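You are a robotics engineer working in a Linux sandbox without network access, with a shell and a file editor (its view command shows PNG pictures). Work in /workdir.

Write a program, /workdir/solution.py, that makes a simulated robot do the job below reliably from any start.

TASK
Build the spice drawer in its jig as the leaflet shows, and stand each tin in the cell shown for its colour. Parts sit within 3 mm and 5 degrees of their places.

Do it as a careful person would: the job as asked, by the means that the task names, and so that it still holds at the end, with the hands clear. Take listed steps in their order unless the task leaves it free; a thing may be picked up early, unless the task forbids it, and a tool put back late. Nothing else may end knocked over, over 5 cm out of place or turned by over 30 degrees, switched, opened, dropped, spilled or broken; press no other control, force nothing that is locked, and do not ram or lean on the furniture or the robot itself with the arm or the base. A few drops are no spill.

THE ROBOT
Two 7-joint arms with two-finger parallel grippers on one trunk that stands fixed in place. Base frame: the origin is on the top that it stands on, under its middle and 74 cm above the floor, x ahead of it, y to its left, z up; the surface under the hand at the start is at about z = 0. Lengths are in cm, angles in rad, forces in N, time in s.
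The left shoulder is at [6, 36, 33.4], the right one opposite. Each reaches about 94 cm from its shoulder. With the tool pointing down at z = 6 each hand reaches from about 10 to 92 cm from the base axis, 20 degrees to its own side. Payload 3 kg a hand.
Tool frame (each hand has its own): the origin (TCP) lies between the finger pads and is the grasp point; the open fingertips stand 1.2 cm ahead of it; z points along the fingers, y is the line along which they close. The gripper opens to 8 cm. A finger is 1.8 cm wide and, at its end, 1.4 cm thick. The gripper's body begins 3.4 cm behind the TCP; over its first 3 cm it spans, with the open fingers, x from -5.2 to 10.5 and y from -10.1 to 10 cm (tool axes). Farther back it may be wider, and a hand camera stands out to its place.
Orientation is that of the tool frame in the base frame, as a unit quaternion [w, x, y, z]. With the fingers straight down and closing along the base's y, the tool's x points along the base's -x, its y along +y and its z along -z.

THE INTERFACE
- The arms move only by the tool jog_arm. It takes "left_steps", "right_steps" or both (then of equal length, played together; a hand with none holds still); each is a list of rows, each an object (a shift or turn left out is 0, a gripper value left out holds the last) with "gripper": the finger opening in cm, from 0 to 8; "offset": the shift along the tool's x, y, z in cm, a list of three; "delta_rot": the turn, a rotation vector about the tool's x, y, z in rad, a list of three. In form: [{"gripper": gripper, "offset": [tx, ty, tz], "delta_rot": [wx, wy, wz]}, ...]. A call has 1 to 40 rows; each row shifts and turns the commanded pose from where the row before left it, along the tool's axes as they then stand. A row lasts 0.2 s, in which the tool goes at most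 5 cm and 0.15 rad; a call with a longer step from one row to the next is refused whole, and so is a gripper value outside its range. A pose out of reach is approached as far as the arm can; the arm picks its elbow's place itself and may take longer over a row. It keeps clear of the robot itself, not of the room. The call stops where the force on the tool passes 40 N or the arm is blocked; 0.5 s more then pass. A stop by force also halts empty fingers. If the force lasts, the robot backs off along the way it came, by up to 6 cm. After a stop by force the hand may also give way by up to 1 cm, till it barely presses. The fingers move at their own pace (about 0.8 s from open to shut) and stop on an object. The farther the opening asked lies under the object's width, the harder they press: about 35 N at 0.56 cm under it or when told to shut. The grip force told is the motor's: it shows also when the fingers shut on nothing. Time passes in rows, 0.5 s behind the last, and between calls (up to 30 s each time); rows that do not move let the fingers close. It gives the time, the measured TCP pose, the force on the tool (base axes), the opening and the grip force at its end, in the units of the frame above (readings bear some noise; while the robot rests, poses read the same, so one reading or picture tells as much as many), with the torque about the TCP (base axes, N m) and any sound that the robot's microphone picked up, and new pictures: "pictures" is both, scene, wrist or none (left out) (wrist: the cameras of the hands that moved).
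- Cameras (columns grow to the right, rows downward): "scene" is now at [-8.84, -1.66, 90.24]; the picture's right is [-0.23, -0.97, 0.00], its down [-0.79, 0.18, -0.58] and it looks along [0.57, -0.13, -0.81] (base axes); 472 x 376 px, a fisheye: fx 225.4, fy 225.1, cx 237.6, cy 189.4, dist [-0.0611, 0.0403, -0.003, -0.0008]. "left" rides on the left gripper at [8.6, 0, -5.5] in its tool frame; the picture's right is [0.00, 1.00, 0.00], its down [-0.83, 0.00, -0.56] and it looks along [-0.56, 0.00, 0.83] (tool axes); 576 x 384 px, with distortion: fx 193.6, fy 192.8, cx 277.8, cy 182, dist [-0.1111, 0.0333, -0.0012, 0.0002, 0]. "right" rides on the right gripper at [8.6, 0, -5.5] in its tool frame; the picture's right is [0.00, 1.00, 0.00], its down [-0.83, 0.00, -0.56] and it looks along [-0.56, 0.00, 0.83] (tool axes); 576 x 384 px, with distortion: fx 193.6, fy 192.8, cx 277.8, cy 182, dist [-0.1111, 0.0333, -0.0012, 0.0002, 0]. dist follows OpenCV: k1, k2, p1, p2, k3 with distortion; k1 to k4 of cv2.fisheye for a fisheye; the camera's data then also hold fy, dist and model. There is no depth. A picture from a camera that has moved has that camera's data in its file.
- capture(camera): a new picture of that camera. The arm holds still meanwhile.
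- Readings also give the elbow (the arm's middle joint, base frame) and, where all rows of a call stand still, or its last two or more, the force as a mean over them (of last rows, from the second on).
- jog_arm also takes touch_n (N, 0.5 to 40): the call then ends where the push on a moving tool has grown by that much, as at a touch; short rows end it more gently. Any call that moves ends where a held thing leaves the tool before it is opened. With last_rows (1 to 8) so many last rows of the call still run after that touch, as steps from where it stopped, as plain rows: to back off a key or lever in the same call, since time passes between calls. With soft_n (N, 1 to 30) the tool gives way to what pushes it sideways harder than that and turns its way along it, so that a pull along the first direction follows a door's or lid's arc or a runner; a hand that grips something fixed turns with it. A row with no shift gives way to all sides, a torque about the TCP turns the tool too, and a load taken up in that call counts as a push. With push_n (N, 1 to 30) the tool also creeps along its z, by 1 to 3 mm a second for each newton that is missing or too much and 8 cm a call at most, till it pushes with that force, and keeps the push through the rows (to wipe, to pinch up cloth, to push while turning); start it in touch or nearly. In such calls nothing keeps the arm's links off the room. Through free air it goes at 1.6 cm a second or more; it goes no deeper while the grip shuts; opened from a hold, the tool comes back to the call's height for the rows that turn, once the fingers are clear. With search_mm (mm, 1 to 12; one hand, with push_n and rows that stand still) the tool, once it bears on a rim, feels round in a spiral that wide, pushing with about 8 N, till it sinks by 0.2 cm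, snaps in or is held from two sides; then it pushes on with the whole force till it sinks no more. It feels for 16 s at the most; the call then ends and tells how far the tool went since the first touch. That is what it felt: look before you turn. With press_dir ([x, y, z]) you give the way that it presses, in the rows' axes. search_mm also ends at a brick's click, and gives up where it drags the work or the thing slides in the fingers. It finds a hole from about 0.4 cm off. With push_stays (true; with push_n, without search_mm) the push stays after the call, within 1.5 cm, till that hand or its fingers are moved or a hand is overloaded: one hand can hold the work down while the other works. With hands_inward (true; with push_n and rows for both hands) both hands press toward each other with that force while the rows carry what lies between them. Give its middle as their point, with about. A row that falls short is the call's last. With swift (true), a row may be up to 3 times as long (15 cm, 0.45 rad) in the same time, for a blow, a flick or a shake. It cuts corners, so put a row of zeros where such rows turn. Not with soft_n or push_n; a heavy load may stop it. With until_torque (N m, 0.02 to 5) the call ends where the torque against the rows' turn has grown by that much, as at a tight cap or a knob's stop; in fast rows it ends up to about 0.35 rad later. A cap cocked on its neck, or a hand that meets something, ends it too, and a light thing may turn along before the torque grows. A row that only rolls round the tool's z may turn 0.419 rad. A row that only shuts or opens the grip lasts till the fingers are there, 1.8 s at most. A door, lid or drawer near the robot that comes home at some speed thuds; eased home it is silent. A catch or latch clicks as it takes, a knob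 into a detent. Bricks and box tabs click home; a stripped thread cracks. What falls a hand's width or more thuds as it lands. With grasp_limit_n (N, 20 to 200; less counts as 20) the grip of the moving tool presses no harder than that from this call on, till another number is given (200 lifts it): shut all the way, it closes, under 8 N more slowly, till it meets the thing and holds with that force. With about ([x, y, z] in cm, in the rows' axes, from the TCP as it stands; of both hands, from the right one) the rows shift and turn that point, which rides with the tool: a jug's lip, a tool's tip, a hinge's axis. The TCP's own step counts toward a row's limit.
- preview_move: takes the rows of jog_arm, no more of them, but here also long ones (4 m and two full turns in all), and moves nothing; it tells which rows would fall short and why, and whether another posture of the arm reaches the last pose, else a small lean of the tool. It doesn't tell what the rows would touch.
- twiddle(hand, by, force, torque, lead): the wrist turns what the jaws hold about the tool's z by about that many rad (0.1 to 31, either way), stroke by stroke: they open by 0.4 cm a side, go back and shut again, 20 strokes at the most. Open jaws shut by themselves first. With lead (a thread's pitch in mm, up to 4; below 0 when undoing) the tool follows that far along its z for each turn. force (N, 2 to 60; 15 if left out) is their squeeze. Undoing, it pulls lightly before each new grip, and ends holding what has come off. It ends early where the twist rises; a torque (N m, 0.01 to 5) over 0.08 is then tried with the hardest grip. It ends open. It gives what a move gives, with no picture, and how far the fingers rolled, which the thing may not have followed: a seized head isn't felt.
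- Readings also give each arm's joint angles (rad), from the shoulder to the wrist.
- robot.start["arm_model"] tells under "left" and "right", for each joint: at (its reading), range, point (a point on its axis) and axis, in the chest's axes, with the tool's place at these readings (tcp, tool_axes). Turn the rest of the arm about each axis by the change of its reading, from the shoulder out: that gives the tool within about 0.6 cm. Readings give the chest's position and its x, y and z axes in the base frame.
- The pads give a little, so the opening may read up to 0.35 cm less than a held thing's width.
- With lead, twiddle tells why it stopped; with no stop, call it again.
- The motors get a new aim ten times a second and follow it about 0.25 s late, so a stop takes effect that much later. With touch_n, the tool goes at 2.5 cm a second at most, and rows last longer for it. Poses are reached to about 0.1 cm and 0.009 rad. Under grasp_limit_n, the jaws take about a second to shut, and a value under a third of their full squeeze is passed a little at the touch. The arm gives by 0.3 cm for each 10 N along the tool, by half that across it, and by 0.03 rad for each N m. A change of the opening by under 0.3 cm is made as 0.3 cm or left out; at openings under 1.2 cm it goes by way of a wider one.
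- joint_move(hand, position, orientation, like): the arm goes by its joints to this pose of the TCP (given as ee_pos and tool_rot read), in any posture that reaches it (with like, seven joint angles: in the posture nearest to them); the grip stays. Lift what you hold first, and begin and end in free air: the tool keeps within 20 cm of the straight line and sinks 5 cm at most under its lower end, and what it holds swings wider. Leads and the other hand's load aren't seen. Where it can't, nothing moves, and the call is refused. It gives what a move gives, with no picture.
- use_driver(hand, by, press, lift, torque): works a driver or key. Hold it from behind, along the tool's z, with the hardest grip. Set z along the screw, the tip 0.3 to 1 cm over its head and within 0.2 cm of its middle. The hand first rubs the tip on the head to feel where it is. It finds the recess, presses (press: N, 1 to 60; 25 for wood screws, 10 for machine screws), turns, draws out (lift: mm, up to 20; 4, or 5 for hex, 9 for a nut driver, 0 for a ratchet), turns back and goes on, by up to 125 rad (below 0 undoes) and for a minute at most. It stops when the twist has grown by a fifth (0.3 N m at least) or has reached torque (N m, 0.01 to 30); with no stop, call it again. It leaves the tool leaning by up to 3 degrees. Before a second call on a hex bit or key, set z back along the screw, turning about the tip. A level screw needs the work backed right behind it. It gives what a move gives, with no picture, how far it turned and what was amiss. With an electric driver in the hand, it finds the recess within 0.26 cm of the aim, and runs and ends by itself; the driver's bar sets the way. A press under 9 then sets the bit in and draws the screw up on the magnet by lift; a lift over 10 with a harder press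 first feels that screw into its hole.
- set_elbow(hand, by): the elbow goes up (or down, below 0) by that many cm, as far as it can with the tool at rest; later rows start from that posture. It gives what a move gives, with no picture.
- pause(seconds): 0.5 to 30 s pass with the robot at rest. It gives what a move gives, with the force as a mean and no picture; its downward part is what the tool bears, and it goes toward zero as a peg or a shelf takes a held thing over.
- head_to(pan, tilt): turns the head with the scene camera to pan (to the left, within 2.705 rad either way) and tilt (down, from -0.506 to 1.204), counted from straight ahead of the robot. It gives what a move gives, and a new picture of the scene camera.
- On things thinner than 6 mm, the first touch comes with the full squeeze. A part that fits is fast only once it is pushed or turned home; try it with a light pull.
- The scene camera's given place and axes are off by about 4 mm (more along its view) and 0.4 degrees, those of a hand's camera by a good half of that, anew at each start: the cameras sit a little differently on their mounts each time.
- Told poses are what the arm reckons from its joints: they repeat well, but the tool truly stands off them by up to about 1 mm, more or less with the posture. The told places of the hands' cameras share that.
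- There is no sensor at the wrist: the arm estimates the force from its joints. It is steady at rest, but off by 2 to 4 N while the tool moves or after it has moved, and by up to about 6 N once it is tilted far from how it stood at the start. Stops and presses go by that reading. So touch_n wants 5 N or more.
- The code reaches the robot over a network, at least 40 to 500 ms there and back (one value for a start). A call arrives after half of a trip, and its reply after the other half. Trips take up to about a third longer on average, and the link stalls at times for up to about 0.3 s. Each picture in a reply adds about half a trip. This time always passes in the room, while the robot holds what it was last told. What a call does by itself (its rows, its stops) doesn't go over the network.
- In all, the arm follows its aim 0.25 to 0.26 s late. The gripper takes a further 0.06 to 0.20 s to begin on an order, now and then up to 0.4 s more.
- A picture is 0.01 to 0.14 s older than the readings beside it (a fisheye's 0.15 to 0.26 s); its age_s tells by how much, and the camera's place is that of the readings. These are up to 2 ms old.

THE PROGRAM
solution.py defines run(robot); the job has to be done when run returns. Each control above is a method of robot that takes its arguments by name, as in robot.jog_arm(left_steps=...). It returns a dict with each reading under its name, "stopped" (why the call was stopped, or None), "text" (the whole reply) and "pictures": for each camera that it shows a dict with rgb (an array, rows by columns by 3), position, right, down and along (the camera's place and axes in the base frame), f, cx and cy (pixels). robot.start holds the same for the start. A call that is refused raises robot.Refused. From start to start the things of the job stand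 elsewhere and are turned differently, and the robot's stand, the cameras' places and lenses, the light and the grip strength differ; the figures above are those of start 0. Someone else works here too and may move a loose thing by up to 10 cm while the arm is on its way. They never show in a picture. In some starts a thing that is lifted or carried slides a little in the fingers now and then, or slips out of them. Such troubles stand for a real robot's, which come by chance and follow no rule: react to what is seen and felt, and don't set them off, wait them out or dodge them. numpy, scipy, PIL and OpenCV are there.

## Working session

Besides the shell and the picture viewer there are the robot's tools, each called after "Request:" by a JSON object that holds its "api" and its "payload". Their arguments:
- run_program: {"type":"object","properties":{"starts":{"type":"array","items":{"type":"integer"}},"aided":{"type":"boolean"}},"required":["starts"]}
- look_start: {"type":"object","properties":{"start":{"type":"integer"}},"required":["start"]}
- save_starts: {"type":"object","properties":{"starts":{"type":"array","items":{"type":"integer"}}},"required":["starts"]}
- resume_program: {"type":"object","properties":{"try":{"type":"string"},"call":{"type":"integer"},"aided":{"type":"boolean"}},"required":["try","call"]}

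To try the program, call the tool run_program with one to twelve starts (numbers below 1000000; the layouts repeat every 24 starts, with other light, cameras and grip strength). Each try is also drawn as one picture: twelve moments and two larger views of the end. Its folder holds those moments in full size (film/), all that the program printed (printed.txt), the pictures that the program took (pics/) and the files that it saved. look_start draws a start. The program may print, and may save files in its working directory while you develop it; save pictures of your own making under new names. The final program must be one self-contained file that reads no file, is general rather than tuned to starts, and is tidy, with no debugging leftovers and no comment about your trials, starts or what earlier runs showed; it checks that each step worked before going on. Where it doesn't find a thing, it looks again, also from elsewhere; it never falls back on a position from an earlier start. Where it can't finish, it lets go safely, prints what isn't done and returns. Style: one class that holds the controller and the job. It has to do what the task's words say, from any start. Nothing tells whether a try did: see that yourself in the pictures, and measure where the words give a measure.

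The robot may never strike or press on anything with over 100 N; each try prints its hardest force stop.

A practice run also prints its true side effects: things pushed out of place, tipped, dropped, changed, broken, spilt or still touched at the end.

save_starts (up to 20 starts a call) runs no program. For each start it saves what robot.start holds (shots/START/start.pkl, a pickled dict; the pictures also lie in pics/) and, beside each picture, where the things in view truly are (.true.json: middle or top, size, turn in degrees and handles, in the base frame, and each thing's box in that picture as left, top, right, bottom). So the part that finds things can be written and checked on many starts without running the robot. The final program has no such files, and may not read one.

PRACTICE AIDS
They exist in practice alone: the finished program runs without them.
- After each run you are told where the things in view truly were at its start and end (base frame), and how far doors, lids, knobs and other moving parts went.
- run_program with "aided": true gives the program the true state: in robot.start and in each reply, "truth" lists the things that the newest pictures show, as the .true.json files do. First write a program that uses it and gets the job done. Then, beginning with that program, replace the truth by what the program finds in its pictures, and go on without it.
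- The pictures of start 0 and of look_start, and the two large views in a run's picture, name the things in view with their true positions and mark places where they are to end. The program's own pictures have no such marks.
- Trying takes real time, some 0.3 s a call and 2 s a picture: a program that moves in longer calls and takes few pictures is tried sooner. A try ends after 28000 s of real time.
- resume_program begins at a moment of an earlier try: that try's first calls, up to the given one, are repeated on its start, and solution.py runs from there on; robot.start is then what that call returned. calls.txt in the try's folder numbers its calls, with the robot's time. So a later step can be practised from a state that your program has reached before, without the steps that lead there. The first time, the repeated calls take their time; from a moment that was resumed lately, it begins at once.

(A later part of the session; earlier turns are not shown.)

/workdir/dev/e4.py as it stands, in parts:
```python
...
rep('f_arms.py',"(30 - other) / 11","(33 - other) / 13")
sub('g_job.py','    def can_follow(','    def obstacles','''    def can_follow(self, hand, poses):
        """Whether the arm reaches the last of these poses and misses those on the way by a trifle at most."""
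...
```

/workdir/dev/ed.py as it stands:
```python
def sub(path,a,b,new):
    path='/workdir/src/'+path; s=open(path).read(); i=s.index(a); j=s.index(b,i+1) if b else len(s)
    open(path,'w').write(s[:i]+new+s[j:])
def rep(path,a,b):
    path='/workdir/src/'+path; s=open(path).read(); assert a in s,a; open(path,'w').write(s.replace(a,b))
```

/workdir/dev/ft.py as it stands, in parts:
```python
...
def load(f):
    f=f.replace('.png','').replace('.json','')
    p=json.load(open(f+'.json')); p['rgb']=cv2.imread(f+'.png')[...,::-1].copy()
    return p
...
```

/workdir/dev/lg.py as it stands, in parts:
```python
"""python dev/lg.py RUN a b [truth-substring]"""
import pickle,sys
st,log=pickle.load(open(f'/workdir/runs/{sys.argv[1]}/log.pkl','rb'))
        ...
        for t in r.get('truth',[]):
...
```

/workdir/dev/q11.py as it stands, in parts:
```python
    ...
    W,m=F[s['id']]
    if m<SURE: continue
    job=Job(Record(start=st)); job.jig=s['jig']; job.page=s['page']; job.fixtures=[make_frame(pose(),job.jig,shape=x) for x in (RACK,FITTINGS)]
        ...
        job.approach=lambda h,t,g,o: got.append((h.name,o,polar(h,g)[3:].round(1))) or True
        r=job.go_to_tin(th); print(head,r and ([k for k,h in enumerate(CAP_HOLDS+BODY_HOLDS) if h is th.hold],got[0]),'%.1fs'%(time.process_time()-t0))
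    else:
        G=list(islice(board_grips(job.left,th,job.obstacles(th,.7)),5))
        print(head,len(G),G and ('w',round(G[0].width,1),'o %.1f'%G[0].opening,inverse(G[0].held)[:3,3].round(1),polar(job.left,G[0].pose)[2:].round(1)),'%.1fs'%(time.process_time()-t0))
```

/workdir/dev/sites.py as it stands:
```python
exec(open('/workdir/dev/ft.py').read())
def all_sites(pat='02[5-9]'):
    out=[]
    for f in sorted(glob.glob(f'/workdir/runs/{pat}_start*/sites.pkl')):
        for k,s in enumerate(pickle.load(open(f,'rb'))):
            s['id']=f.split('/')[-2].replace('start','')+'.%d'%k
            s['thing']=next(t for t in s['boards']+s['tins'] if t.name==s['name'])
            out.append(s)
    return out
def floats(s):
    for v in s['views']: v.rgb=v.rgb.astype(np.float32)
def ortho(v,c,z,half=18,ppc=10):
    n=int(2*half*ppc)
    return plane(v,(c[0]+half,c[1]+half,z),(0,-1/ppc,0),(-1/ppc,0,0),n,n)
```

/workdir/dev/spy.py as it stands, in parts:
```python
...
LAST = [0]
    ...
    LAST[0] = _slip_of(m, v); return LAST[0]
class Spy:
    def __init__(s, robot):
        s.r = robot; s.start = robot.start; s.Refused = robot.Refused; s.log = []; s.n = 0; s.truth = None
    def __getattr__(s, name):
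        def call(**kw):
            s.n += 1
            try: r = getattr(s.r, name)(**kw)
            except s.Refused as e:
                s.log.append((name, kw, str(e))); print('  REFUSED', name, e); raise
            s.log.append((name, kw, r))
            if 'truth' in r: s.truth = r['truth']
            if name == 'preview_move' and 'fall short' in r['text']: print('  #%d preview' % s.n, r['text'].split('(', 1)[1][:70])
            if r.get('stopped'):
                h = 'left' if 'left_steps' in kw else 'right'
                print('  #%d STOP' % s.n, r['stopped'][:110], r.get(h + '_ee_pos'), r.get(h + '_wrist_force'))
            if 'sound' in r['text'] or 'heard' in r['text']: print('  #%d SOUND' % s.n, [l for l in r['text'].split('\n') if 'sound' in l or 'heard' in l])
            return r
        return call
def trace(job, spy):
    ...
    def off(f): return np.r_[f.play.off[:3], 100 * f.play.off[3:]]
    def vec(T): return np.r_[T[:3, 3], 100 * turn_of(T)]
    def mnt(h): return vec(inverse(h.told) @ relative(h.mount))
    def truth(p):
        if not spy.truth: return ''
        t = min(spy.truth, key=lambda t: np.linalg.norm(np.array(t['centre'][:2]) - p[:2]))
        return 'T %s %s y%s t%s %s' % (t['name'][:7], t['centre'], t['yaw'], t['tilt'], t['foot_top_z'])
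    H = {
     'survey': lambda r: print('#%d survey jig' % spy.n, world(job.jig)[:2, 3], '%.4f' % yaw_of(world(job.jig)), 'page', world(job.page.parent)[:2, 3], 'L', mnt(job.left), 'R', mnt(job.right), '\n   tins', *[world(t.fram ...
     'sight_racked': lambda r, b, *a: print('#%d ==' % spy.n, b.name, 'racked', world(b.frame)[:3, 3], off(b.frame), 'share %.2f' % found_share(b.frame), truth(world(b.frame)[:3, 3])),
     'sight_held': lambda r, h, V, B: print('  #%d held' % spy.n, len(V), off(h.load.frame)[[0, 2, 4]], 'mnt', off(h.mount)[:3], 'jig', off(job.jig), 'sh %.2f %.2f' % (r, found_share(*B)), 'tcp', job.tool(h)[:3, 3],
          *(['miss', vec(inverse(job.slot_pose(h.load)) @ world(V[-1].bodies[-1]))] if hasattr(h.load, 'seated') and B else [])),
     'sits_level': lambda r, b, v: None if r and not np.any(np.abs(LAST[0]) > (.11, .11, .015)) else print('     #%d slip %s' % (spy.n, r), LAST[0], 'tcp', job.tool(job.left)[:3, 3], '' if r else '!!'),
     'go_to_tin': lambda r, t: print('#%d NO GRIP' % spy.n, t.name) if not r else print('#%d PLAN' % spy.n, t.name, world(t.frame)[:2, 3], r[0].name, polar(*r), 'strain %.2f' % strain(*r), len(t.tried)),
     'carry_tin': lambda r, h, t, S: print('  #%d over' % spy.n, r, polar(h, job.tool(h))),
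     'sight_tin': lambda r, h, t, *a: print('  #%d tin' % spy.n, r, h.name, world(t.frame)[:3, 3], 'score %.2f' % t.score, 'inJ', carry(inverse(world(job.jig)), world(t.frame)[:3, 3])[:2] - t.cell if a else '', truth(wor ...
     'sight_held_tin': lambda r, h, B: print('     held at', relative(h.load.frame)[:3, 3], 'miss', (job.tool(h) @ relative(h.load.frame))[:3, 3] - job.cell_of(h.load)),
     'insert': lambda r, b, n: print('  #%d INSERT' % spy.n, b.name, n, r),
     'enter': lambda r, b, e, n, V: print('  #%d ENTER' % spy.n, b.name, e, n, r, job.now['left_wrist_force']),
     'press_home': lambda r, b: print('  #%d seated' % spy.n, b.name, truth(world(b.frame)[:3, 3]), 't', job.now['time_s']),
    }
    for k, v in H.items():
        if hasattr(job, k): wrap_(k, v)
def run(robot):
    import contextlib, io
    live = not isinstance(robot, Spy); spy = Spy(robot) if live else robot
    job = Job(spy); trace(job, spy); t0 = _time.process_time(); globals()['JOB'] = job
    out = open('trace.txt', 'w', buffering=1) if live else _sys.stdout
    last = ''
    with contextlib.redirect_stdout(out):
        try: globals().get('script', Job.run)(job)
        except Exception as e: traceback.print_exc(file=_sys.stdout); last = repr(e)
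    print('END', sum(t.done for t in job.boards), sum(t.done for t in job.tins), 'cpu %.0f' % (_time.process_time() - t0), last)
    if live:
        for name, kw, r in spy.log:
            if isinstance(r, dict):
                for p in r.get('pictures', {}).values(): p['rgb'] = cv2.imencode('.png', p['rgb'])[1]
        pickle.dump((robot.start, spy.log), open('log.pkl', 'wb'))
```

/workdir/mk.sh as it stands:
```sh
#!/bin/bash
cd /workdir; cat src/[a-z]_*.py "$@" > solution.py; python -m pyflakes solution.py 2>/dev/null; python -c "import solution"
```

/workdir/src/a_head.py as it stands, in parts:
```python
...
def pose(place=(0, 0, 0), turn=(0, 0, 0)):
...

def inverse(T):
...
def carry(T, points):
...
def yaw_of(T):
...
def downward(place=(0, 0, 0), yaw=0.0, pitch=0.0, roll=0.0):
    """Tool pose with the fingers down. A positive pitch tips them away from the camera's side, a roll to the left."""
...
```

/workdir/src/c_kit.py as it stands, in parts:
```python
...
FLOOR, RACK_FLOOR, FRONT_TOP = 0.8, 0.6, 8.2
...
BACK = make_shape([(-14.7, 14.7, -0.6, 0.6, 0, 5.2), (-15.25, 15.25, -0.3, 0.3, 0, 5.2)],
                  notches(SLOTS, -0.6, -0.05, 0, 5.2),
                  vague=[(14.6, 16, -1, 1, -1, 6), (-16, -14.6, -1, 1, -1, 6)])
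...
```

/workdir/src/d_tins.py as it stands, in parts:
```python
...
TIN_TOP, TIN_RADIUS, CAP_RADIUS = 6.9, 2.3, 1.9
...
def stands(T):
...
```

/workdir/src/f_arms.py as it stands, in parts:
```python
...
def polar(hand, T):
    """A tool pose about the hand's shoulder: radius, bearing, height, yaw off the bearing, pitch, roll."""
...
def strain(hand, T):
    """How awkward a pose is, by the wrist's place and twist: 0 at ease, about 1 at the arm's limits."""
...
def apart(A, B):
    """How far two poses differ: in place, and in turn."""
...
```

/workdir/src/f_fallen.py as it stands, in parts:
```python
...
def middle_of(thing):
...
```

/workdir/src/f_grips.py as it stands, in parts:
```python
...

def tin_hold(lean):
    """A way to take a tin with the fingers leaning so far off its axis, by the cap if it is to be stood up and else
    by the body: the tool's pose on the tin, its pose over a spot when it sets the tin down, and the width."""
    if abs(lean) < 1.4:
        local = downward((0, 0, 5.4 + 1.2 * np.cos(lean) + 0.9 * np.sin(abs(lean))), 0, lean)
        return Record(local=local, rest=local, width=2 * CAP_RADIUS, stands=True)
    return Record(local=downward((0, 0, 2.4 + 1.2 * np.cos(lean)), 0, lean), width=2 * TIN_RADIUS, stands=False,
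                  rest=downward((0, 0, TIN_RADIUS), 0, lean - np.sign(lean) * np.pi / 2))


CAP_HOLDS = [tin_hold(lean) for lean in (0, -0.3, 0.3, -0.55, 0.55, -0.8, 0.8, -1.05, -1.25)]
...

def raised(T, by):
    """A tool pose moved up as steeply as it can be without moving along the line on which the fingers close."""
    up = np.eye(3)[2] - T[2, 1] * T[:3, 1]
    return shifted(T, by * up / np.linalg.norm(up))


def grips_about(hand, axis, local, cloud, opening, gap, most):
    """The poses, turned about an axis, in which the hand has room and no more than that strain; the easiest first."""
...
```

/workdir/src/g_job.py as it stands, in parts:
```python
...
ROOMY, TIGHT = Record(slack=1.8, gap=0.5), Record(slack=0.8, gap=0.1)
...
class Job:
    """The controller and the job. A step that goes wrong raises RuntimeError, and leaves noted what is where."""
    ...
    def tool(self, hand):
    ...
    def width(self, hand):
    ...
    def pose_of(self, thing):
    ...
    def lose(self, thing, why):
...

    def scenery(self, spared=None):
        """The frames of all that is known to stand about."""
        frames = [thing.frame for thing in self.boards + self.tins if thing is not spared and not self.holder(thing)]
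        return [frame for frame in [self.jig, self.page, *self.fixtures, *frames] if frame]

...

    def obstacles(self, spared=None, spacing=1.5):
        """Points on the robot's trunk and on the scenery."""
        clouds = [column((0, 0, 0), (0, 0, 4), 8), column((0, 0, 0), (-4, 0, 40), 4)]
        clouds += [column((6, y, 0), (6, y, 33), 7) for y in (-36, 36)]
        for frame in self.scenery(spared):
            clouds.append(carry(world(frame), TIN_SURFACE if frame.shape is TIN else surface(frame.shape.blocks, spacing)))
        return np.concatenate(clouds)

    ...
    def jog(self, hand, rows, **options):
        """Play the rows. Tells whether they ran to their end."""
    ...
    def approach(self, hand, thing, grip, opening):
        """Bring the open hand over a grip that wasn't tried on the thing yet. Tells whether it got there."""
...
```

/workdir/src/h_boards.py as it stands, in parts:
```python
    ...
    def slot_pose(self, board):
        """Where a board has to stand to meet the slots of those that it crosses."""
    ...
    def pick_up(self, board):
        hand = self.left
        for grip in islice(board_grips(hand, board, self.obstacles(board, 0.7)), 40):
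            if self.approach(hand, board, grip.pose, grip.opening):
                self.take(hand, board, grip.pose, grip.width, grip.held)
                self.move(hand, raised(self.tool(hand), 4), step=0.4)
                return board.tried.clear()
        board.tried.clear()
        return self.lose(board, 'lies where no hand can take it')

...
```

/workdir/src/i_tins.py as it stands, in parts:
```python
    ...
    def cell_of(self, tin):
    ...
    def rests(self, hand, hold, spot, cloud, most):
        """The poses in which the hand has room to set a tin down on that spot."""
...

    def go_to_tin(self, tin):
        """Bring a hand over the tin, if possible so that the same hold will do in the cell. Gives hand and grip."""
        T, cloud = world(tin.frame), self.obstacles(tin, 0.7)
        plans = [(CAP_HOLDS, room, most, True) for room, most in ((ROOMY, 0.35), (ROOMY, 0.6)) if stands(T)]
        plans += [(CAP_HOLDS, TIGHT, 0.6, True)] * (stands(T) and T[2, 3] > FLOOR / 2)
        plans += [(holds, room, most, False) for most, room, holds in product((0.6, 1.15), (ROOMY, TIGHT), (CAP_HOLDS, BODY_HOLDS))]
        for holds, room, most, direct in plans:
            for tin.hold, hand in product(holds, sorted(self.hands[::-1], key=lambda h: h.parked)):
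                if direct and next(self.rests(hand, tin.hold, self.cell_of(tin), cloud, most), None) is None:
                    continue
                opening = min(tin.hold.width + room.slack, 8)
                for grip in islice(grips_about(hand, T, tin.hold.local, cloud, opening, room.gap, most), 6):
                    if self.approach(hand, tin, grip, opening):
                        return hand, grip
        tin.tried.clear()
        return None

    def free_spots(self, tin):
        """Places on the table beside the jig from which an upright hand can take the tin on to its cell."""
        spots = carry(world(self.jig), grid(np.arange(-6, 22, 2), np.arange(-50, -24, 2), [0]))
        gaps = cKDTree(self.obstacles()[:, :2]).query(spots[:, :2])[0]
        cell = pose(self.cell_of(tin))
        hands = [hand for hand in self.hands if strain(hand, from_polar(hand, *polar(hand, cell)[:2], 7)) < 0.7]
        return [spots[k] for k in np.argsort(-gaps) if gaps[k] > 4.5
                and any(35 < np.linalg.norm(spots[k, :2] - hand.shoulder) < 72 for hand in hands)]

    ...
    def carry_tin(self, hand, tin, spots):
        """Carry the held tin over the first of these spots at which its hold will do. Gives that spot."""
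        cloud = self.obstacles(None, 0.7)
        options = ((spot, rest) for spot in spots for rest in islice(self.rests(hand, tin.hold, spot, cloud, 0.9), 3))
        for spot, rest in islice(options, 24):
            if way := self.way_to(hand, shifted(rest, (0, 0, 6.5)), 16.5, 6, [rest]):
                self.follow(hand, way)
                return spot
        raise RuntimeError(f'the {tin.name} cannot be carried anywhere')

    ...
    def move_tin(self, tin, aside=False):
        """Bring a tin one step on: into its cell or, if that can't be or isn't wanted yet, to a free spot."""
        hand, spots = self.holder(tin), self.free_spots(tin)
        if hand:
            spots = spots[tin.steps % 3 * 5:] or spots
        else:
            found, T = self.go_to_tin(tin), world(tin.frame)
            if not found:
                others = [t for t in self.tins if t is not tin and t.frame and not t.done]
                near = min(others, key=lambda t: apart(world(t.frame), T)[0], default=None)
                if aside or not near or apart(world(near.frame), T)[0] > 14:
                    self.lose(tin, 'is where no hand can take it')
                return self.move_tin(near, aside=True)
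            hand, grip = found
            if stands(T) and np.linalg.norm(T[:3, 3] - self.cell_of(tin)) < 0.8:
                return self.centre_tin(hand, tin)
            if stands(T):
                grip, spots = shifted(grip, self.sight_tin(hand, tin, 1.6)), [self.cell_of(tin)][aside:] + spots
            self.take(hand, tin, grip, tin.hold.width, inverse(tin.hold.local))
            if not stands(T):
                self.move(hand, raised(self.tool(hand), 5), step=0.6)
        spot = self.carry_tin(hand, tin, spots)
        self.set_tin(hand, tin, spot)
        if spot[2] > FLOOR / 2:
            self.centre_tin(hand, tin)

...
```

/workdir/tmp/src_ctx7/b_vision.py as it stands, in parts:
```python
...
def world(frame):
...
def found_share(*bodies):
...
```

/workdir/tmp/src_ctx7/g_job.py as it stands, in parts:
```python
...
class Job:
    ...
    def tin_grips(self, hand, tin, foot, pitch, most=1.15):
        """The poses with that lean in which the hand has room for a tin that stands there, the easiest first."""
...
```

```bash
cd /workdir/dev; python - <<'E'
from ed import *
sub('i_tins.py','        plans = [(CAP_HOLDS, room','        plans += [(holds','''        first = TIGHT if T[2, 3] > FLOOR / 2 else ROOMY
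        plans = [(CAP_HOLDS, first, most, True) for most in (0.35, 0.6) if stands(T)]
''')
E
export OMP_NUM_THREADS=1 OPENBLAS_NUM_THREADS=1; cd ..; ./mk.sh; cd dev; python q11.py | sed 's/np.float64//g; s/array//g; s/[(),]//g; s/  */ /g'
```

```text
24.0 right d4 J[14. 4. 3.] tilt 0 5 'w' 1.2 'o 2.6' [-0. 0. 4.6] [ 5.4 0.4 -0. 0. ] 0.4s
24.1 short d4 J[ 4. 41. 2.] tilt 39 5 'w' 0.6 'o 3.0' [-0. 0. 3.5] [ 3.7 -0.7 0. 0.1] 0.7s
24.2 tin f d10 J[ 7. -21. 2.] tilt 89 None 0.3s
24.3 tin f d8 J[-10. -18. 2.] tilt 90 [15] 'right' 8 [ 1.7 0. -0. ] 0.1s
24.4 tin f d16 J[ -0. -39. 2.] tilt 89 [6] 'right' 5.6 [ 1.8 -0.8 0. ] 0.0s
25.0 short d4 J[18. 33. 2.] tilt 7 5 'w' 0.6 'o 2.0' [-0. 0. 3.] [ 3.5 -0.1 0. -0.1] 0.3s
25.2 tin f d7 J[-20. -11. 2.] tilt 88 [12] 'left' 6.3999999999999995 [ 0.4 -0.4 0. ] 0.0s
25.3 tin f d1 J[14. -8. 3.] tilt 89 None 1.1s
25.4 tin f d11 J[ 13. -21. 2.] tilt 91 None 0.8s
26.0 front d1 J[ 8. 30. 2.] tilt 89 5 'w' 3.6 'o 5.0' [-0. 1. 1.8] [ 3.1 -0.2 -0. -0. ] 0.5s
26.1 short d3 J[ 7. 34. 2.] tilt 35 5 'w' 0.6 'o 2.1' [0. 0. 4.] [ 4. -0.1 -0. 0.5] 0.4s
26.2 tin f d7 J[14. 1. 6.] tilt 43 [1] 'right' 5.6 [2.2 0.4 0.1] 0.1s
26.3 tin f d1 J[15. 7. 7.] tilt 25 [0] 'right' 5.6 [-0.9 -0.4 0. ] 0.0s
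26.4 tin f d4 J[ 21. -27. 2.] tilt 88 [9] 'right' 6.3999999999999995 [0.6 0. 0. ] 0.0s
27.0 left d2 J[12. 14. 3.] tilt 88 5 'w' 5.2 'o 6.6' [2.4 0. 2.6] [ 3. 0. 0.1 -0. ] 0.3s
27.2 tin f d1 J[-6. -6. 2.] tilt 89 [11] 'right' 5.3999999999999995 [-0.8 0.4 0. ] 0.1s
27.3 tin f d9 J[ 16. -25. 2.] tilt 90 [9] 'left' 6.3999999999999995 [-0.7 0. 0. ] 0.0s
27.4 tin f d3 J[ 9. -47. 3.] tilt 1 [0] 'right' 5.6 [0.5 0. 0. ] 0.0s
30.0 left d0 J[10. 15. 4.] tilt 5 5 'w' 1.2 'o 2.6' [-0. 0. 4.6] [6.4 0.6 0.1 0. ] 0.4s
30.2 tin f d3 J[ 6. -4. 4.] tilt 1 [0] 'right' 4.6 [0.4 0. 0. ] 0.0s
30.3 tin f d6 J[14. 10. 3.] tilt 90 [9] 'right' 6.3999999999999995 [-0.5 -0. 0. ] 0.1s
30.4 tin f d5 J[ 13. -54. 2.] tilt 90 [15] 'right' 8 [-1.7 -0.3 0. ] 0.0s
31.0 short d3 J[16. 6. 6.] tilt 86 5 'w' 3.6 'o 5.0' [-1.2 0.3 1.8] [ 6.1 0.1 0.3 -0.1] 0.3s
31.1 short d3 J[ 9. 28. 2.] tilt 1 5 'w' 0.6 'o 2.0' [-0. 0. 3.] [ 3.7 -0.5 -0. 0. ] 0.2s
31.2 tin f d10 J[ 15. -24. 2.] tilt 91 None 0.5s
31.3 tin f d12 J[ 10. -20. 4.] tilt 20 [1] 'left' 5.6 [-0.9 -0.5 0.3] 0.2s
31.4 tin f d2 J[ 9. -4. 3.] tilt 89 None 0.9s
33.0 back d0 J[18. 0. 3.] tilt 2 5 'w' 1.2 'o 2.6' [-0. 0. 4.6] [ 5.4 -0.9 -0. 0. ] 0.5s
33.1 tin f d4 J[ -9. -45. 4.] tilt 1 [5] 'right' 5.6 [ 0.1 -0.8 0. ] 0.2s
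33.2 tin f d5 J[ 7. -5. 3.] tilt 90 [6] 'right' 5.6 [-0.5 -0.8 0. ] 0.0s
33.3 tin f d5 J[ 11. -10. 3.] tilt 90 [9] 'right' 5.3999999999999995 [-1.6 -0. 0. ] 0.2s
34.0 back d5 J[18. 19. 6.] tilt 107 5 'w' 5.2 'o 6.6' [-1.2 -0. 2.6] [ 5.6 -0.8 0.2 -0.3] 0.4s
34.2 tin f d1 J[-14. -12. 3.] tilt 1 [0] 'right' 5.6 [0.5 0. 0. ] 0.0s
34.3 tin f d1 J[ 3. -25. 3.] tilt 1 [0] 'right' 5.6 [0.4 0. 0. ] 0.0s
34.4 tin f d1 J[ 13. -12. 4.] tilt 0 [0] 'right' 4.6 [0.5 0. 0. ] 0.0s
36.0 rear d2 J[9. 9. 5.] tilt 93 5 'w' 3.6 'o 5.3' [-0. 0.3 1.8] [ 5.1 -0.8 -0.2 -0.1] 0.5s
36.1 short d4 J[ 9. 38. 3.] tilt 31 5 'w' 0.6 'o 2.9' [-1.2 0. 3. ] [ 4.2 -0.2 0. 0.1] 0.8s
36.2 tin f d7 J[ 13. -52. 2.] tilt 90 [6] 'right' 5.6 [-1.1 -0.8 0. ] 0.0s
36.3 tin f d9 J[ 30. -33. 3.] tilt 0 [0] 'right' 5.6 [0.5 0. 0. ] 0.0s
36.4 tin f d6 J[ 14. -34. 2.] tilt 90 [6] 'right' 5.6 [-0.1 -0.8 0. ] 0.0s
38.0 front d2 J[10. 26. 4.] tilt 1 5 'w' 0.6 'o 2.0' [-13.2 0. 4. ] [ 5.8 -3.3 -0. -0. ] 0.4s
38.1 short d5 J[ 8. 40. 4.] tilt 20 5 'w' 0.6 'o 2.0' [-0. 0. 3.] [ 4.8 -0. 0. -0.4] 0.2s
38.2 tin f d4 J[ 13. -12. 6.] tilt 61 [2] 'right' 5.6 [ 2.7 -0.8 0.2] 0.1s
38.3 tin f d11 J[ 18. -25. 2.] tilt 90 None 0.4s
38.4 tin f d1 J[ 22. -36. 4.] tilt 1 [0] 'right' 5.6 [0.4 0. 0. ] 0.0s
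44.0 rear d5 J[14. 15. 6.] tilt 90 5 'w' 3.6 'o 5.0' [ 0. -1. 1.8] [ 7.3 -1. -0. 0. ] 0.5s
44.1 short d4 J[ 8. 32. 2.] tilt 90 5 'w' 3.6 'o 5.0' [ 0. -1. 1.8] [ 3.2 -0. 0. 0. ] 0.4s
44.2 tin f d10 J[ 8. -46. 2.] tilt 91 [8] 'right' 5.6 [1.1 0.3 0. ] 0.0s
44.3 tin f d0 J[14. -6. 4.] tilt 1 [0] 'right' 4.6 [0.5 0. 0. ] 0.0s
44.4 tin f d4 J[ -1. -34. 3.] tilt 1 [1] 'left' 5.6 [ 1.4 -0.3 0. ] 0.0s
```

```bash
cd /workdir/dev; python - <<'E'
from ed import *
sub('f_grips.py','def tin_hold','def raised','''def cap_hold(lean):
    """A way to take a tin by its cap, to stand it up, with the fingers leaning so far off its axis: the tool's pose on
    the tin, its pose over a spot as it sets the tin down, and the width between the fingers."""
    local = downward((0, 0, 5.4 + 1.2 * np.cos(lean) + 0.9 * np.sin(abs(lean))), 0, lean)
    return Record(local=local, rest=local, width=2 * CAP_RADIUS, stands=True)


def body_hold(local, pitch, width):
    """The same for a way to take a tin with the fingertips, to lay it down elsewhere."""
    back = pose((0, 0, -0.6))
    return Record(local=local @ back, rest=downward((0, 0, TIN_RADIUS), 0, pitch) @ back, width=width, stands=False)


CAP_HOLDS = [cap_hold(lean) for lean in (0, -0.3, 0.3, -0.55, 0.55, -0.8, 0.8, -1.05, -1.25)]
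BODY_HOLDS = [body_hold(downward((0, 0, z), 0, pitch + side * np.pi / 2), pitch, 2 * TIN_RADIUS)
              for pitch, z, side in product((0, -0.35, 0.3, -0.7), (3, 1.5), (1, -1))]
BODY_HOLDS += [body_hold(pose((0, 0, TIN_TOP / 2), (side * np.pi / 2, 0, 0)), 0, TIN_TOP) for side in (1, -1)]


''')
sub('i_tins.py','    def go_to_tin','    def free_spots','''    def tin_grips(self, tin, *spared):
        """The hands, holds, grips and openings that have room at a tin; first those that will do in its cell too."""
        T, cloud = world(tin.frame), self.obstacles(tin, *spared, spacing=0.7)
        first = TIGHT if T[2, 3] > FLOOR / 2 else ROOMY
        plans = [(most, first, CAP_HOLDS, True) for most in (0.35, 0.6) if stands(T)]
        plans += product((0.6, 1.15), (ROOMY, TIGHT), (CAP_HOLDS, BODY_HOLDS), [False])
        for most, room, holds, direct in plans:
            for hold, hand in product(holds, sorted(self.hands[::-1], key=lambda hand: hand.parked)):
                if not direct or next(self.rests(hand, hold, self.cell_of(tin), cloud, most), None) is not None:
                    opening = min(hold.width + room.slack, 8)
                    for grip in islice(grips_about(hand, T, hold.local, cloud, opening, room.gap, most), 6):
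                        yield hand, hold, grip, opening

    def go_to_tin(self, tin):
        """Bring a hand over the tin. Gives hand and grip, or None."""
        for hand, tin.hold, grip, opening in self.tin_grips(tin):
            if self.approach(hand, tin, grip, opening):
                return hand, grip
        return tin.tried.clear()

    def blocker(self, tin):
        """The loose tin that is most in the way at this one, if any is near."""
        gaps = [(apart(world(t.frame), world(tin.frame))[0], t) for t in self.tins if t is not tin and t.frame and not t.done]
        near = [t for gap, t in sorted(gaps, key=lambda entry: entry[0]) if gap < 16]
        return max(near, key=lambda t: len(list(islice(self.tin_grips(tin, t), 8))), default=None)

''')
sub('i_tins.py','                others = [t for t in self.tins if t is not tin and t.frame and not t.done]','                return self.move_tin(near','''                near = None if aside else self.blocker(tin)
                if not near:
                    self.lose(tin, 'is where no hand can take it')
''')
rep('i_tins.py','self.obstacles(None, 0.7)','self.obstacles(spacing=0.7)')
rep('h_boards.py','self.obstacles(board, 0.7)','self.obstacles(board, spacing=0.7)')
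sub('g_job.py','    def scenery','        return [frame for','''    def scenery(self, *spared):
        """The frames of all that is known to stand about."""
        spared += (self.left.load, self.right.load)
        frames = [thing.frame for thing in self.boards + self.tins if not any(thing is other for other in spared)]
''')
rep('g_job.py','def obstacles(self, spared=None, spacing=1.5)','def obstacles(self, *spared, spacing=1.5)')
rep('g_job.py','self.scenery(spared)','self.scenery(*spared)')
E
sed -i 's/job.obstacles(th,.7)/job.obstacles(th,spacing=.7)/; s/    if m<SURE: continue/    if m<SURE or "tin" not in s["name"] or W[2,2]>.99: continue/' q11.py
sed -i "s/        r=job.go_to_tin(th); print(head,/        r=job.go_to_tin(th); b=None if r else job.blocker(th); print(head,b and (b.name,len(list(job.tin_grips(th,b))),(inverse(world(job.jig))@W)[:3,2].round(1)),/" q11.py
export OMP_NUM_THREADS=1 OPENBLAS_NUM_THREADS=1; cd ..; ./mk.sh; cd dev; python q11.py | sed 's/np.float64//g; s/array//g; s/[(),]//g; s/  */ /g'
```

```text
24.2 tin f d10 J[ 7. -21. 2.] tilt 89 'tin for cell 1' 51 [-0.5 0.9 0. ] None 2.1s
24.3 tin f d8 J[-10. -18. 2.] tilt 90 None [13] 'left' 6.3999999999999995 [-0.6 -0.4 0. ] 0.1s
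24.4 tin f d16 J[ -0. -39. 2.] tilt 89 None [6] 'right' 5.6 [ 1.8 -0.8 0. ] 0.0s
25.2 tin f d7 J[-20. -11. 2.] tilt 88 None [11] 'right' 6.3999999999999995 [0.7 0. 0.2] 0.0s
25.3 tin f d1 J[14. -8. 3.] tilt 89 'tin for cell 7' 0 [0. 1. 0.] None 5.0s
25.4 tin f d11 J[ 13. -21. 2.] tilt 91 None [11] 'left' 5.3999999999999995 [-0.7 -0. 0. ] 0.4s
26.2 tin f d7 J[14. 1. 6.] tilt 43 None [1] 'right' 5.6 [2.2 0.4 0.1] 0.1s
26.3 tin f d1 J[15. 7. 7.] tilt 25 None [0] 'right' 5.6 [-0.9 -0.4 0. ] 0.0s
26.4 tin f d4 J[ 21. -27. 2.] tilt 88 None [9] 'right' 6.3999999999999995 [0.6 0. 0. ] 0.0s
27.2 tin f d1 J[-6. -6. 2.] tilt 89 None [16] 'right' 6.3999999999999995 [ 2.3 -0.4 0. ] 0.1s
27.3 tin f d9 J[ 16. -25. 2.] tilt 90 None [9] 'left' 6.3999999999999995 [-0.7 0. 0. ] 0.0s
30.3 tin f d6 J[14. 10. 3.] tilt 90 None [9] 'right' 6.3999999999999995 [-0.5 -0. 0. ] 0.1s
30.4 tin f d5 J[ 13. -54. 2.] tilt 90 None [19] 'right' 6.3999999999999995 [-0.1 0.3 0.2] 0.1s
31.2 tin f d10 J[ 15. -24. 2.] tilt 91 'tin for cell 3' 32 [ 0.4 -0.9 -0. ] None 3.6s
31.3 tin f d12 J[ 10. -20. 4.] tilt 20 None [1] 'left' 5.6 [-0.9 -0.5 0.3] 0.2s
31.4 tin f d2 J[ 9. -4. 3.] tilt 89 None None 1.6s
33.2 tin f d5 J[ 7. -5. 3.] tilt 90 None [6] 'right' 5.6 [-0.5 -0.8 0. ] 0.0s
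33.3 tin f d5 J[ 11. -10. 3.] tilt 90 None [9] 'right' 6.3999999999999995 [-1.5 -0. -0.2] 0.1s
36.2 tin f d7 J[ 13. -52. 2.] tilt 90 None [6] 'right' 5.6 [-1.1 -0.8 0. ] 0.0s
36.4 tin f d6 J[ 14. -34. 2.] tilt 90 None [6] 'right' 5.6 [-0.1 -0.8 0. ] 0.0s
38.2 tin f d4 J[ 13. -12. 6.] tilt 61 None [2] 'right' 5.6 [ 2.7 -0.8 0.2] 0.1s
38.3 tin f d11 J[ 18. -25. 2.] tilt 90 'tin for cell 5' 16 [ 0.1 -1. 0. ] None 3.3s
44.2 tin f d10 J[ 8. -46. 2.] tilt 91 None [8] 'right' 5.6 [1.1 0.3 0. ] 0.0s
```

```bash
cd /workdir/dev; python - <<'E'
s=open('spy.py').read()
i=s.index("     'sight_held': "); j=s.index("     'insert': ")
s=s[:i]+'''     'sight_held': lambda r, h, V, B: print('  #%d held' % spy.n, len(V), off(h.load.frame)[[0, 2, 4]], 'mnt', off(h.mount)[:3], 'jig', off(job.jig), 'sh %.2f' % found_share(*B), 'tcp', job.tool(h)[:3, 3],
          *(['miss', vec(inverse(job.slot_pose(h.load)) @ world(V[-1].bodies[-1]))] if hasattr(h.load, 'seated') and B else [])),
     'sits_level': lambda r, b, v: None if r and not np.any(np.abs(LAST[0]) > (.11, .11, .015)) else print('     #%d slip %s' % (spy.n, r), LAST[0], 'tcp', job.tool(job.left)[:3, 3], '' if r else '!!'),
     'approach': lambda r, h, t, g, o: r and print('#%d PLAN' % spy.n, t.name, world(t.frame)[:3, 3], h.name, polar(h, g), 'open %.1f strain %.2f' % (o, strain(h, g)), len(t.tried)),
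     'take': lambda r, h, t, g, w, held: print('  #%d took' % spy.n, h.name, 'w', job.width(h), 'tool in thing', vec(inverse(t.frame.local))),
     'carry_tin': lambda r, h, t, S: print('  #%d over' % spy.n, r, polar(h, job.tool(h))),
     'sight_tin': lambda r, h, t, e, *a: print('  #%d tin' % spy.n, h.name, world(t.frame)[:3, 3], 'moved', r[:2], 'merit %.2f' % MERIT[0], 'inJ', carry(inverse(world(job.jig)), world(t.frame)[:3, 3])[:2] - t.cell if a else '', truth(world(t.frame)[:3, 3])),
     'match_around': lambda r, t, p: print('#%d MATCH' % spy.n, t.name, p, 'merit %.2f' % r[1], (r[0] @ middle_of(t))[:3, 3], 'yaw %.0f tilt %.0f' % (np.degrees(yaw_of(r[0])), np.degrees(np.arccos(r[0][2, 2]))), truth((r[0] @ middle_of(t))[:3, 3])),
     'pass_right': lambda r, b: print('  #%d PASSED right' % spy.n, job.width(job.right), truth((job.pose_of(b) @ middle_of(b))[:3, 3])),
     'pass_left': lambda r, b: print('  #%d PASSED left' % spy.n, (job.pose_of(b) @ middle_of(b))[:3, 3], 'pitch %.1f' % np.degrees(job.pose_of(b)[2, 0]), truth((job.pose_of(b) @ middle_of(b))[:3, 3])),
     'put_back': lambda r, b: print('  #%d PUT BACK' % spy.n, world(b.frame)[:3, 3], truth(world(b.frame)[:3, 3])),
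     'inspect': lambda r: print('#%d INSPECT' % spy.n, *['%d:%.2f' % (t.done, np.linalg.norm((world(t.frame)[:3, 3] - job.cell_of(t))[:2])) for t in job.tins]),
'''+s[j:]
s=s.replace("class Spy:",'''MERIT = [0]
_edge_merit = edge_merit
def edge_merit(v):
    MERIT[0] = _edge_merit(v); return MERIT[0]
TROUBLES = []
def attempt(self, step, *a):
    try: step(*a)
    except (RuntimeError, self.robot.Refused) as e:
        print('#%d TROUBLE' % self.robot.n, e, 'merit %.2f' % MERIT[0]); TROUBLES.append('#%d %s' % (self.robot.n, str(e)[4:].replace('for cell ', '').replace('divider ', '')[:32])); return False
    return True
Job.attempt = attempt
class Spy:''')
s=s.replace("_time.process_time() - t0), last)","_time.process_time() - t0), last, *TROUBLES[:12], sep='|')")
s=s.replace("'cpu %.0f' % (","'cpu %.0f' % (")
open('spy.py','w').write(s)
E
cat > drops.py <<'E'
class Dropper:
    """dev only: lets go of the load after so many rows"""
    def __init__(s, job, plan):
        s.job = job; s.plan = plan; s.jog = job.jog; job.jog = s
    def __call__(s, hand, rows, **o):
        name = hand.load and hand.load.name
        if name in s.plan and 'offset' in rows[0] and 'touch_n' not in o:
            if s.plan[name] < len(rows):
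                i = s.plan.pop(name); w = s.job.width(hand)
                rows = [dict(r) for r in rows[:i + 2]]; rows[i]['gripper'] = min(w + 1.2, 8)
                load, hand.load = hand.load, None
                s.jog(hand, rows); print('#%d DROP' % s.job.robot.n, name, s.job.tool(hand)[:3, 3]); hand.load = load
                s.job.robot.pause(seconds=1); s.jog(hand, [{'gripper': 0.0}])
                raise RuntimeError('not dropped')
            s.plan[name] -= len(rows)
        return s.jog(hand, rows, **o)
def rng_of(job):
    return np.random.default_rng(int(abs(job.now['left_ee_pos'][0] * 1000 + job.now['right_ee_pos'][1] * 37) + job.now['pictures']['scene']['rgb'].sum()) % 99991)
E
cat > chaos.py <<'E'
def script(job):
    rng = rng_of(job); plan = {}
    for k in (rng.choice([0, 1, 2, 2]), rng.choice([3, 4]), rng.choice([5, 6, 7, 8])):
        plan[job.boards[k].name] = int(rng.integers(4, {0: 12, 1: 18, 2: 25, 3: 25, 4: 25}.get(k, 19)))
    for k in rng.permutation(10)[:2]: plan[job.tins[k].name] = int(rng.integers(1, 18))
    print(plan); Dropper(job, plan); Job.run(job)
E
cd ..; ./mk.sh dev/spy.py dev/drops.py dev/chaos.py
```

```text
(no output)
```

Request:
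{"api": "run_program", "payload": {"starts": [26,44], "aided": true}}

```text
start 26: the program ran to its end; ended at 894 s after 486 calls; force stops 0; side effects: none; picture: runs/026_start26/film.png
truly, at the start (base frame, cm): drawer side middle [37.1, 28.5, 3.2], turned 0.0 degrees; drawer side middle [37.1, 32.2, 3.2], turned 0.0 degrees; drawer back middle [37.5, 35.9, 3.2], turned 0.0 degrees; long divider middle [37.5, 39.6, 2.4], turned 0.0 degrees; long divider middle [37.5, 43.3, 2.4], turned 0.0 degrees; short divider middle [29.0, 47.0, 2.4], turned 0.0 degrees; short divider middle [29.0, 50.7, 2.4], turned 0.0 degrees; short divider middle [45.9, 47.0, 2.4], turned 0.0 degrees; short divider middle [45.9, 50.7, 2.4], turned 0.0 degrees; paprika tin middle [28.0, -36.8, 3.5], turned -134.0 degrees; sage tin middle [59.5, -24.5, 3.5], turned -97.0 degrees; turmeric tin middle [18.9, -12.3, 3.5], turned -73.0 degrees; pepper tin middle [20.2, -4.7, 3.5], turned -21.0 degrees; mace tin middle [42.9, -44.6, 3.5], turned -119.0 degrees; juniper tin middle [40.0, -19.8, 3.5], turned 16.0 degrees; salt tin middle [20.0, 12.7, 3.5], turned 116.0 degrees
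truly, at the end (base frame, cm): drawer side middle [39.6, 22.3, 3.4], turned 0.0 degrees; drawer side middle [39.5, -8.3, 3.4], turned 0.0 degrees; drawer back middle [47.5, 6.9, 3.4], turned -90.0 degrees; long divider middle [48.9, 23.2, 6.2], turned 68.0 degrees; long divider middle [37.5, 43.3, 2.4], turned 0.0 degrees; short divider middle [29.0, 47.0, 2.4], turned 0.0 degrees; short divider middle [29.0, 50.7, 2.4], turned 0.0 degrees; short divider middle [45.9, 47.0, 2.4], turned 0.0 degrees; short divider middle [45.9, 50.7, 2.4], turned 0.0 degrees; paprika tin middle [28.0, -36.8, 3.5], turned -134.0 degrees; sage tin middle [59.5, -24.5, 3.5], turned -97.0 degrees; turmeric tin middle [18.9, -12.3, 3.5], turned -73.0 degrees; pepper tin middle [20.2, -4.7, 3.5], turned -21.0 degrees; mace tin middle [42.9, -44.6, 3.5], turned -119.0 degrees; juniper tin middle [40.0, -19.8, 3.5], turned 16.0 degrees; salt tin middle [20.0, 12.7, 3.5], turned 116.0 degrees
END|3|0|cpu 61||#135 back has slipped out of the fing|#212 rear long has slipped out of the|#243 right hand does not get hold of |#257 right hand does not get hold of |#270 right hand does not get hold of |#283 right hand does not get hold of |#297 right hand does not get hold of |#311 right hand does not get hold of |#324 right hand does not get hold of |#339 right hand does not get hold of |#352 right hand does not get hold of |#367 right hand does not get hold of

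start 44: the program ran to its end; ended at 424 s after 241 calls; force stops 0; side effects: none; picture: runs/026_start44/film.png
truly, at the start (base frame, cm): drawer side middle [37.1, 28.5, 3.2], turned 0.0 degrees; drawer side middle [37.1, 32.2, 3.2], turned 0.0 degrees; drawer back middle [37.5, 35.9, 3.2], turned 0.0 degrees; long divider middle [37.5, 39.6, 2.4], turned 0.0 degrees; long divider middle [37.5, 43.3, 2.4], turned 0.0 degrees; short divider middle [29.0, 47.0, 2.4], turned 0.0 degrees; short divider middle [29.0, 50.7, 2.4], turned 0.0 degrees; short divider middle [45.9, 47.0, 2.4], turned 0.0 degrees; short divider middle [45.9, 50.7, 2.4], turned 0.0 degrees; paprika tin middle [9.6, -17.4, 3.5], turned 109.0 degrees; sage tin middle [37.0, -27.9, 3.5], turned -96.0 degrees; turmeric tin middle [27.3, -18.9, 3.5], turned -109.0 degrees; pepper tin middle [35.0, -16.2, 3.5], turned 92.0 degrees; mace tin middle [50.9, -25.0, 3.5], turned 64.0 degrees; juniper tin middle [42.7, -17.3, 3.5], turned 132.0 degrees; salt tin middle [17.6, -23.9, 3.5], turned -104.0 degrees
truly, at the end (base frame, cm): drawer side middle [39.5, 22.4, 3.4], turned 0.0 degrees; drawer side middle [43.8, 26.7, 2.3], turned 2.0 degrees; drawer back middle [37.5, 35.9, 3.2], turned 0.0 degrees; long divider middle [37.5, 39.6, 2.4], turned 0.0 degrees; long divider middle [37.5, 43.3, 2.4], turned 0.0 degrees; short divider middle [29.0, 47.0, 2.4], turned 0.0 degrees; short divider middle [29.0, 50.7, 2.4], turned 0.0 degrees; short divider middle [45.9, 47.0, 2.4], turned 0.0 degrees; short divider middle [45.9, 50.7, 2.4], turned 0.0 degrees; paprika tin middle [9.6, -17.4, 3.5], turned 109.0 degrees; sage tin middle [37.0, -27.9, 3.5], turned -96.0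 degrees; turmeric tin middle [27.3, -18.9, 3.5], turned -109.0 degrees; pepper tin middle [35.0, -16.2, 3.5], turned 92.0 degrees; mace tin middle [50.9, -25.0, 3.5], turned 64.0 degrees; juniper tin middle [42.7, -17.3, 3.5], turned 132.0 degrees; salt tin middle [17.6, -23.9, 3.5], turned -104.0 degrees
END|1|0|cpu 157||#109 right side has slipped out of th|#122 right side lies where no hand ca|#135 right side lies where no hand ca|#148 right side lies where no hand ca|#161 right side lies where no hand ca|#174 right side lies where no hand ca|#187 right side lies where no hand ca|#200 right side lies where no hand ca|#213 right side lies where no hand ca|#226 right side lies where no hand ca
```

```bash
cd /workdir; grep -v "held\|STOP.*changed by\|ENTER" runs/026_start26/trace.txt | sed -n '6,36p' | cut -c1-210; echo; grep -v "held\|STOP.*changed by\|ENTER" runs/026_start44/trace.txt | sed -n '6,14p' | cut -c1-210; python dev/lg.py 026_start26 228 244 | cut -c1-200
```

```text
TypeError: trace.<locals>.<lambda>() takes 1 positional argument but 2 were given
#58 == left side racked [37.16 28.43  0.59] [ 0.01  0.02 -0.01  0.4   0.   -0.11] share 0.98 T drawer  [37.1, 28.5, 3.2] y0.0 t0 [0.6, 5.8]
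  #77 INSERT left side (0, 0) True
  #83 seated left side T drawer  [39.5, 22.3, 3.4] y0.0 t0 [0.8, 6.0] t 134.1
#87 == right side racked [37.09 32.23  0.67] [ 0.09 -0.02 -0.01 -0.35  0.   -0.25] share 0.92 T drawer  [37.1, 32.2, 3.2] y0.0 t180 [0.6, 5.8]
#97 == right side racked [38.21 32.16  0.65] [-0.02 -0.03 -0.04 -0.56  0.   -0.36] share 0.93 T drawer  [38.2, 32.2, 3.2] y0.0 t180 [0.6, 5.8]
  #116 INSERT right side (0, 0) True
  #122 seated right side T drawer  [39.5, -8.3, 3.4] y0.0 t180 [0.8, 6.0] t 189.7
#126 == back racked [37.58 35.92  0.61] [-0.    0.03 -0.04  0.64  0.   -0.25] share 0.98 T drawer  [37.5, 35.9, 3.2] y0.0 t0 [0.6, 5.8]
#133 DROP back [42.01 30.32 15.01]
#135 TROUBLE the back has slipped out of the fingers merit 0.00
#148 MATCH back [42.05 30.34] merit 0.73 [41.33 32.11  4.44] yaw -22 tilt 0 T drawer  [41.3, 32.1, 4.4] y-22.0 t0 [1.8, 7.0]
#151 PLAN back [41.32 32.13  1.84] left [35.56 -0.11  6.44 -0.28 -0.    0.01] open 2.6 strain 0.01 1
  #154 took left w 1.18 tool in thing [  0.06   0.     4.66   0.   314.16   0.  ]
  #162 PUT BACK [37.63 35.84  0.64] T drawer  [37.6, 35.9, 3.2] y0.0 t0 [0.6, 5.8]
  #168 seated left side T drawer  [39.5, 22.3, 3.4] y0.0 t0 [0.8, 6.0] t 265.4
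  #174 seated right side T drawer  [39.5, -8.3, 3.4] y0.0 t180 [0.8, 6.0] t 275.8
#178 == back racked [37.67 35.96  0.62] [-0.01  0.02 -0.03  0.77  0.   -0.16] share 0.98 T drawer  [37.6, 35.9, 3.2] y0.0 t0 [0.6, 5.8]
  #193 INSERT back (0, 0) True
  #199 seated back T drawer  [47.5, 6.9, 3.4] y-90.0 t0 [0.8, 6.0] t 318.0
#203 == rear long divider racked [37.6  39.55  0.56] [-0.04 -0.04 -0.03  0.12 -0.   -0.07] share 0.86 T long di [37.5, 39.6, 2.4] y0.0 t0 [0.6, 4.2]
#210 DROP rear long divider [42.14 24.2  15.07]
#212 TROUBLE the rear long divider has slipped out of the fingers merit 0.62
#225 MATCH rear long divider [42.19 24.16] merit 0.77 [45.48 30.58  2.87] yaw -1 tilt 92 T long di [45.5, 30.5, 2.9] y-48.0 t92 [1.8, 4.0]
#228 PLAN rear long divider [44.13 29.39  2.95] left [34.71  0.    3.52  2.29 -0.05  0.04] open 5.0 strain 1.14 1
  #231 took left w 3.47 tool in thing [   7.22    1.03    1.8    -0.    222.14 -222.14]
#243 TROUBLE the right hand does not get hold of the rear long divider merit 0.67
#257 TROUBLE the right hand does not get hold of the rear long divider merit 0.67
#270 TROUBLE the right hand does not get hold of the rear long divider merit 0.67
#283 TROUBLE the right hand does not get hold of the rear long divider merit 0.67
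#297 TROUBLE the right hand does not get hold of the rear long divider merit 0.67

TypeError: trace.<locals>.<lambda>() takes 1 positional argument but 2 were given
#59 == left side racked [37.27 28.56  0.58] [-0.01  0.   -0.02  0.51 -0.   -0.08] share 0.97 T drawer  [37.1, 28.5, 3.2] y0.0 t0 [0.6, 5.8]
  #80 INSERT left side (0, 0) True
  #86 seated left side T drawer  [39.5, 22.4, 3.4] y0.0 t0 [0.8, 6.0] t 146.8
#90 == right side racked [37.21 32.15  0.6 ] [ 0.03 -0.03 -0.01 -0.62  0.   -0.29] share 0.96 T drawer  [37.1, 32.2, 3.2] y0.0 t180 [0.6, 5.8]
#100 == right side racked [38.18 32.11  0.59] [-0.04 -0.03 -0.03 -0.49  0.   -0.14] share 0.98 T drawer  [38.0, 32.2, 3.2] y0.0 t180 [0.6, 5.8]
#107 DROP right side [42.47 20.95 15.04]
#109 TROUBLE the right side has slipped out of the fingers merit 0.00
#122 MATCH right side [43.39 20.98] merit 0.75 [43.72 26.72  2.31] yaw -1 tilt 71 T drawer  [43.8, 26.7, 2.3] y2.0 t111 [0.6, 4.0]
228 lx36 t 369.0 [40.77, 36.16, 8.63] F [1.2, 0.5, 1.2] M [0.02, 0.21, 0.09] w 5.02 
229 lx1 t 370.0 [40.79, 36.11, 5.79] F [0.7, -0.5, 2.3] M [0.02, 0.1, 0.02] w 5.02 
230 lx5 touch_n=10 t 371.6 [40.66, 36.01, 3.56] F [0.6, 0.5, 2.0] M [-0.05, 0.16, 0.26] w 5.02 
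231 lx1{'gripper': 0.0} t 372.8 [40.66, 36.01, 3.57] F [0.3, 0.8, 2.6] M [0.06, 0.2, 0.26] w 3.47 
232 lx11 t 375.6 [40.83, 36.06, 7.54] F [1.3, -1.0, 0.5] M [0.01, 0.27, 0.07] w 3.47 
233 preview_move lx35
234 lx40 t 385.1 [45.35, 24.91, 22.58] F [0.8, 0.3, 1.3] M [-0.27, 0.13, 0.18] w 3.47 
235 lx25 t 390.7 [46.4, 16.17, 23.05] F [2.3, 1.7, 0.7] M [-0.36, 0.26, -0.06] w 3.47 
236 rx1{'gripper': 6.0} t 391.8 [29.89, -61.96, 35.13] F [-1.7, -1.0, -0.6] M [0.23, -0.28, 0.0] w 6.05 
237 preview_move rx27
238 rx27 t 399.1 [41.41, 3.52, 22.05] F [-3.2, -2.4, -0.4] M [-0.29, -0.08, -0.49] w 6.05 
239 rx12 t 403.6 [41.48, 3.43, 22.1] F [-2.8, -1.5, 0.6] M [-0.28, -0.01, -0.4] w 6.05 
240 rx3 t 404.4 [41.63, 3.47, 22.24] F [-3.4, -1.4, 0.9] M [-0.27, 0.0, -0.55] w 6.05 
241 rx14 touch_n=10 t 405.4 [41.94, 3.88, 22.32] F [-4.2, -3.1, 3.5] M [-0.63, -0.1, -0.53] w 6.05 
242 rx1{'gripper': 6.05} t 406.2 [41.94, 3.88, 22.32] F [-4.3, -3.1, 3.5] M [-0.6, -0.09, -0.53] w 6.05 
243 rx3 t 407.0 [42.1, 4.06, 22.42] F [-5.1, -1.2, 1.1] M [-0.29, -0.02, -0.75] w 6.05 
244 rx10 t 409.6 [42.06, 4.02, 22.42] F [-2.0, -3.3, 2.2] M [-0.37, 0.03, -0.32] w 6.05 
```

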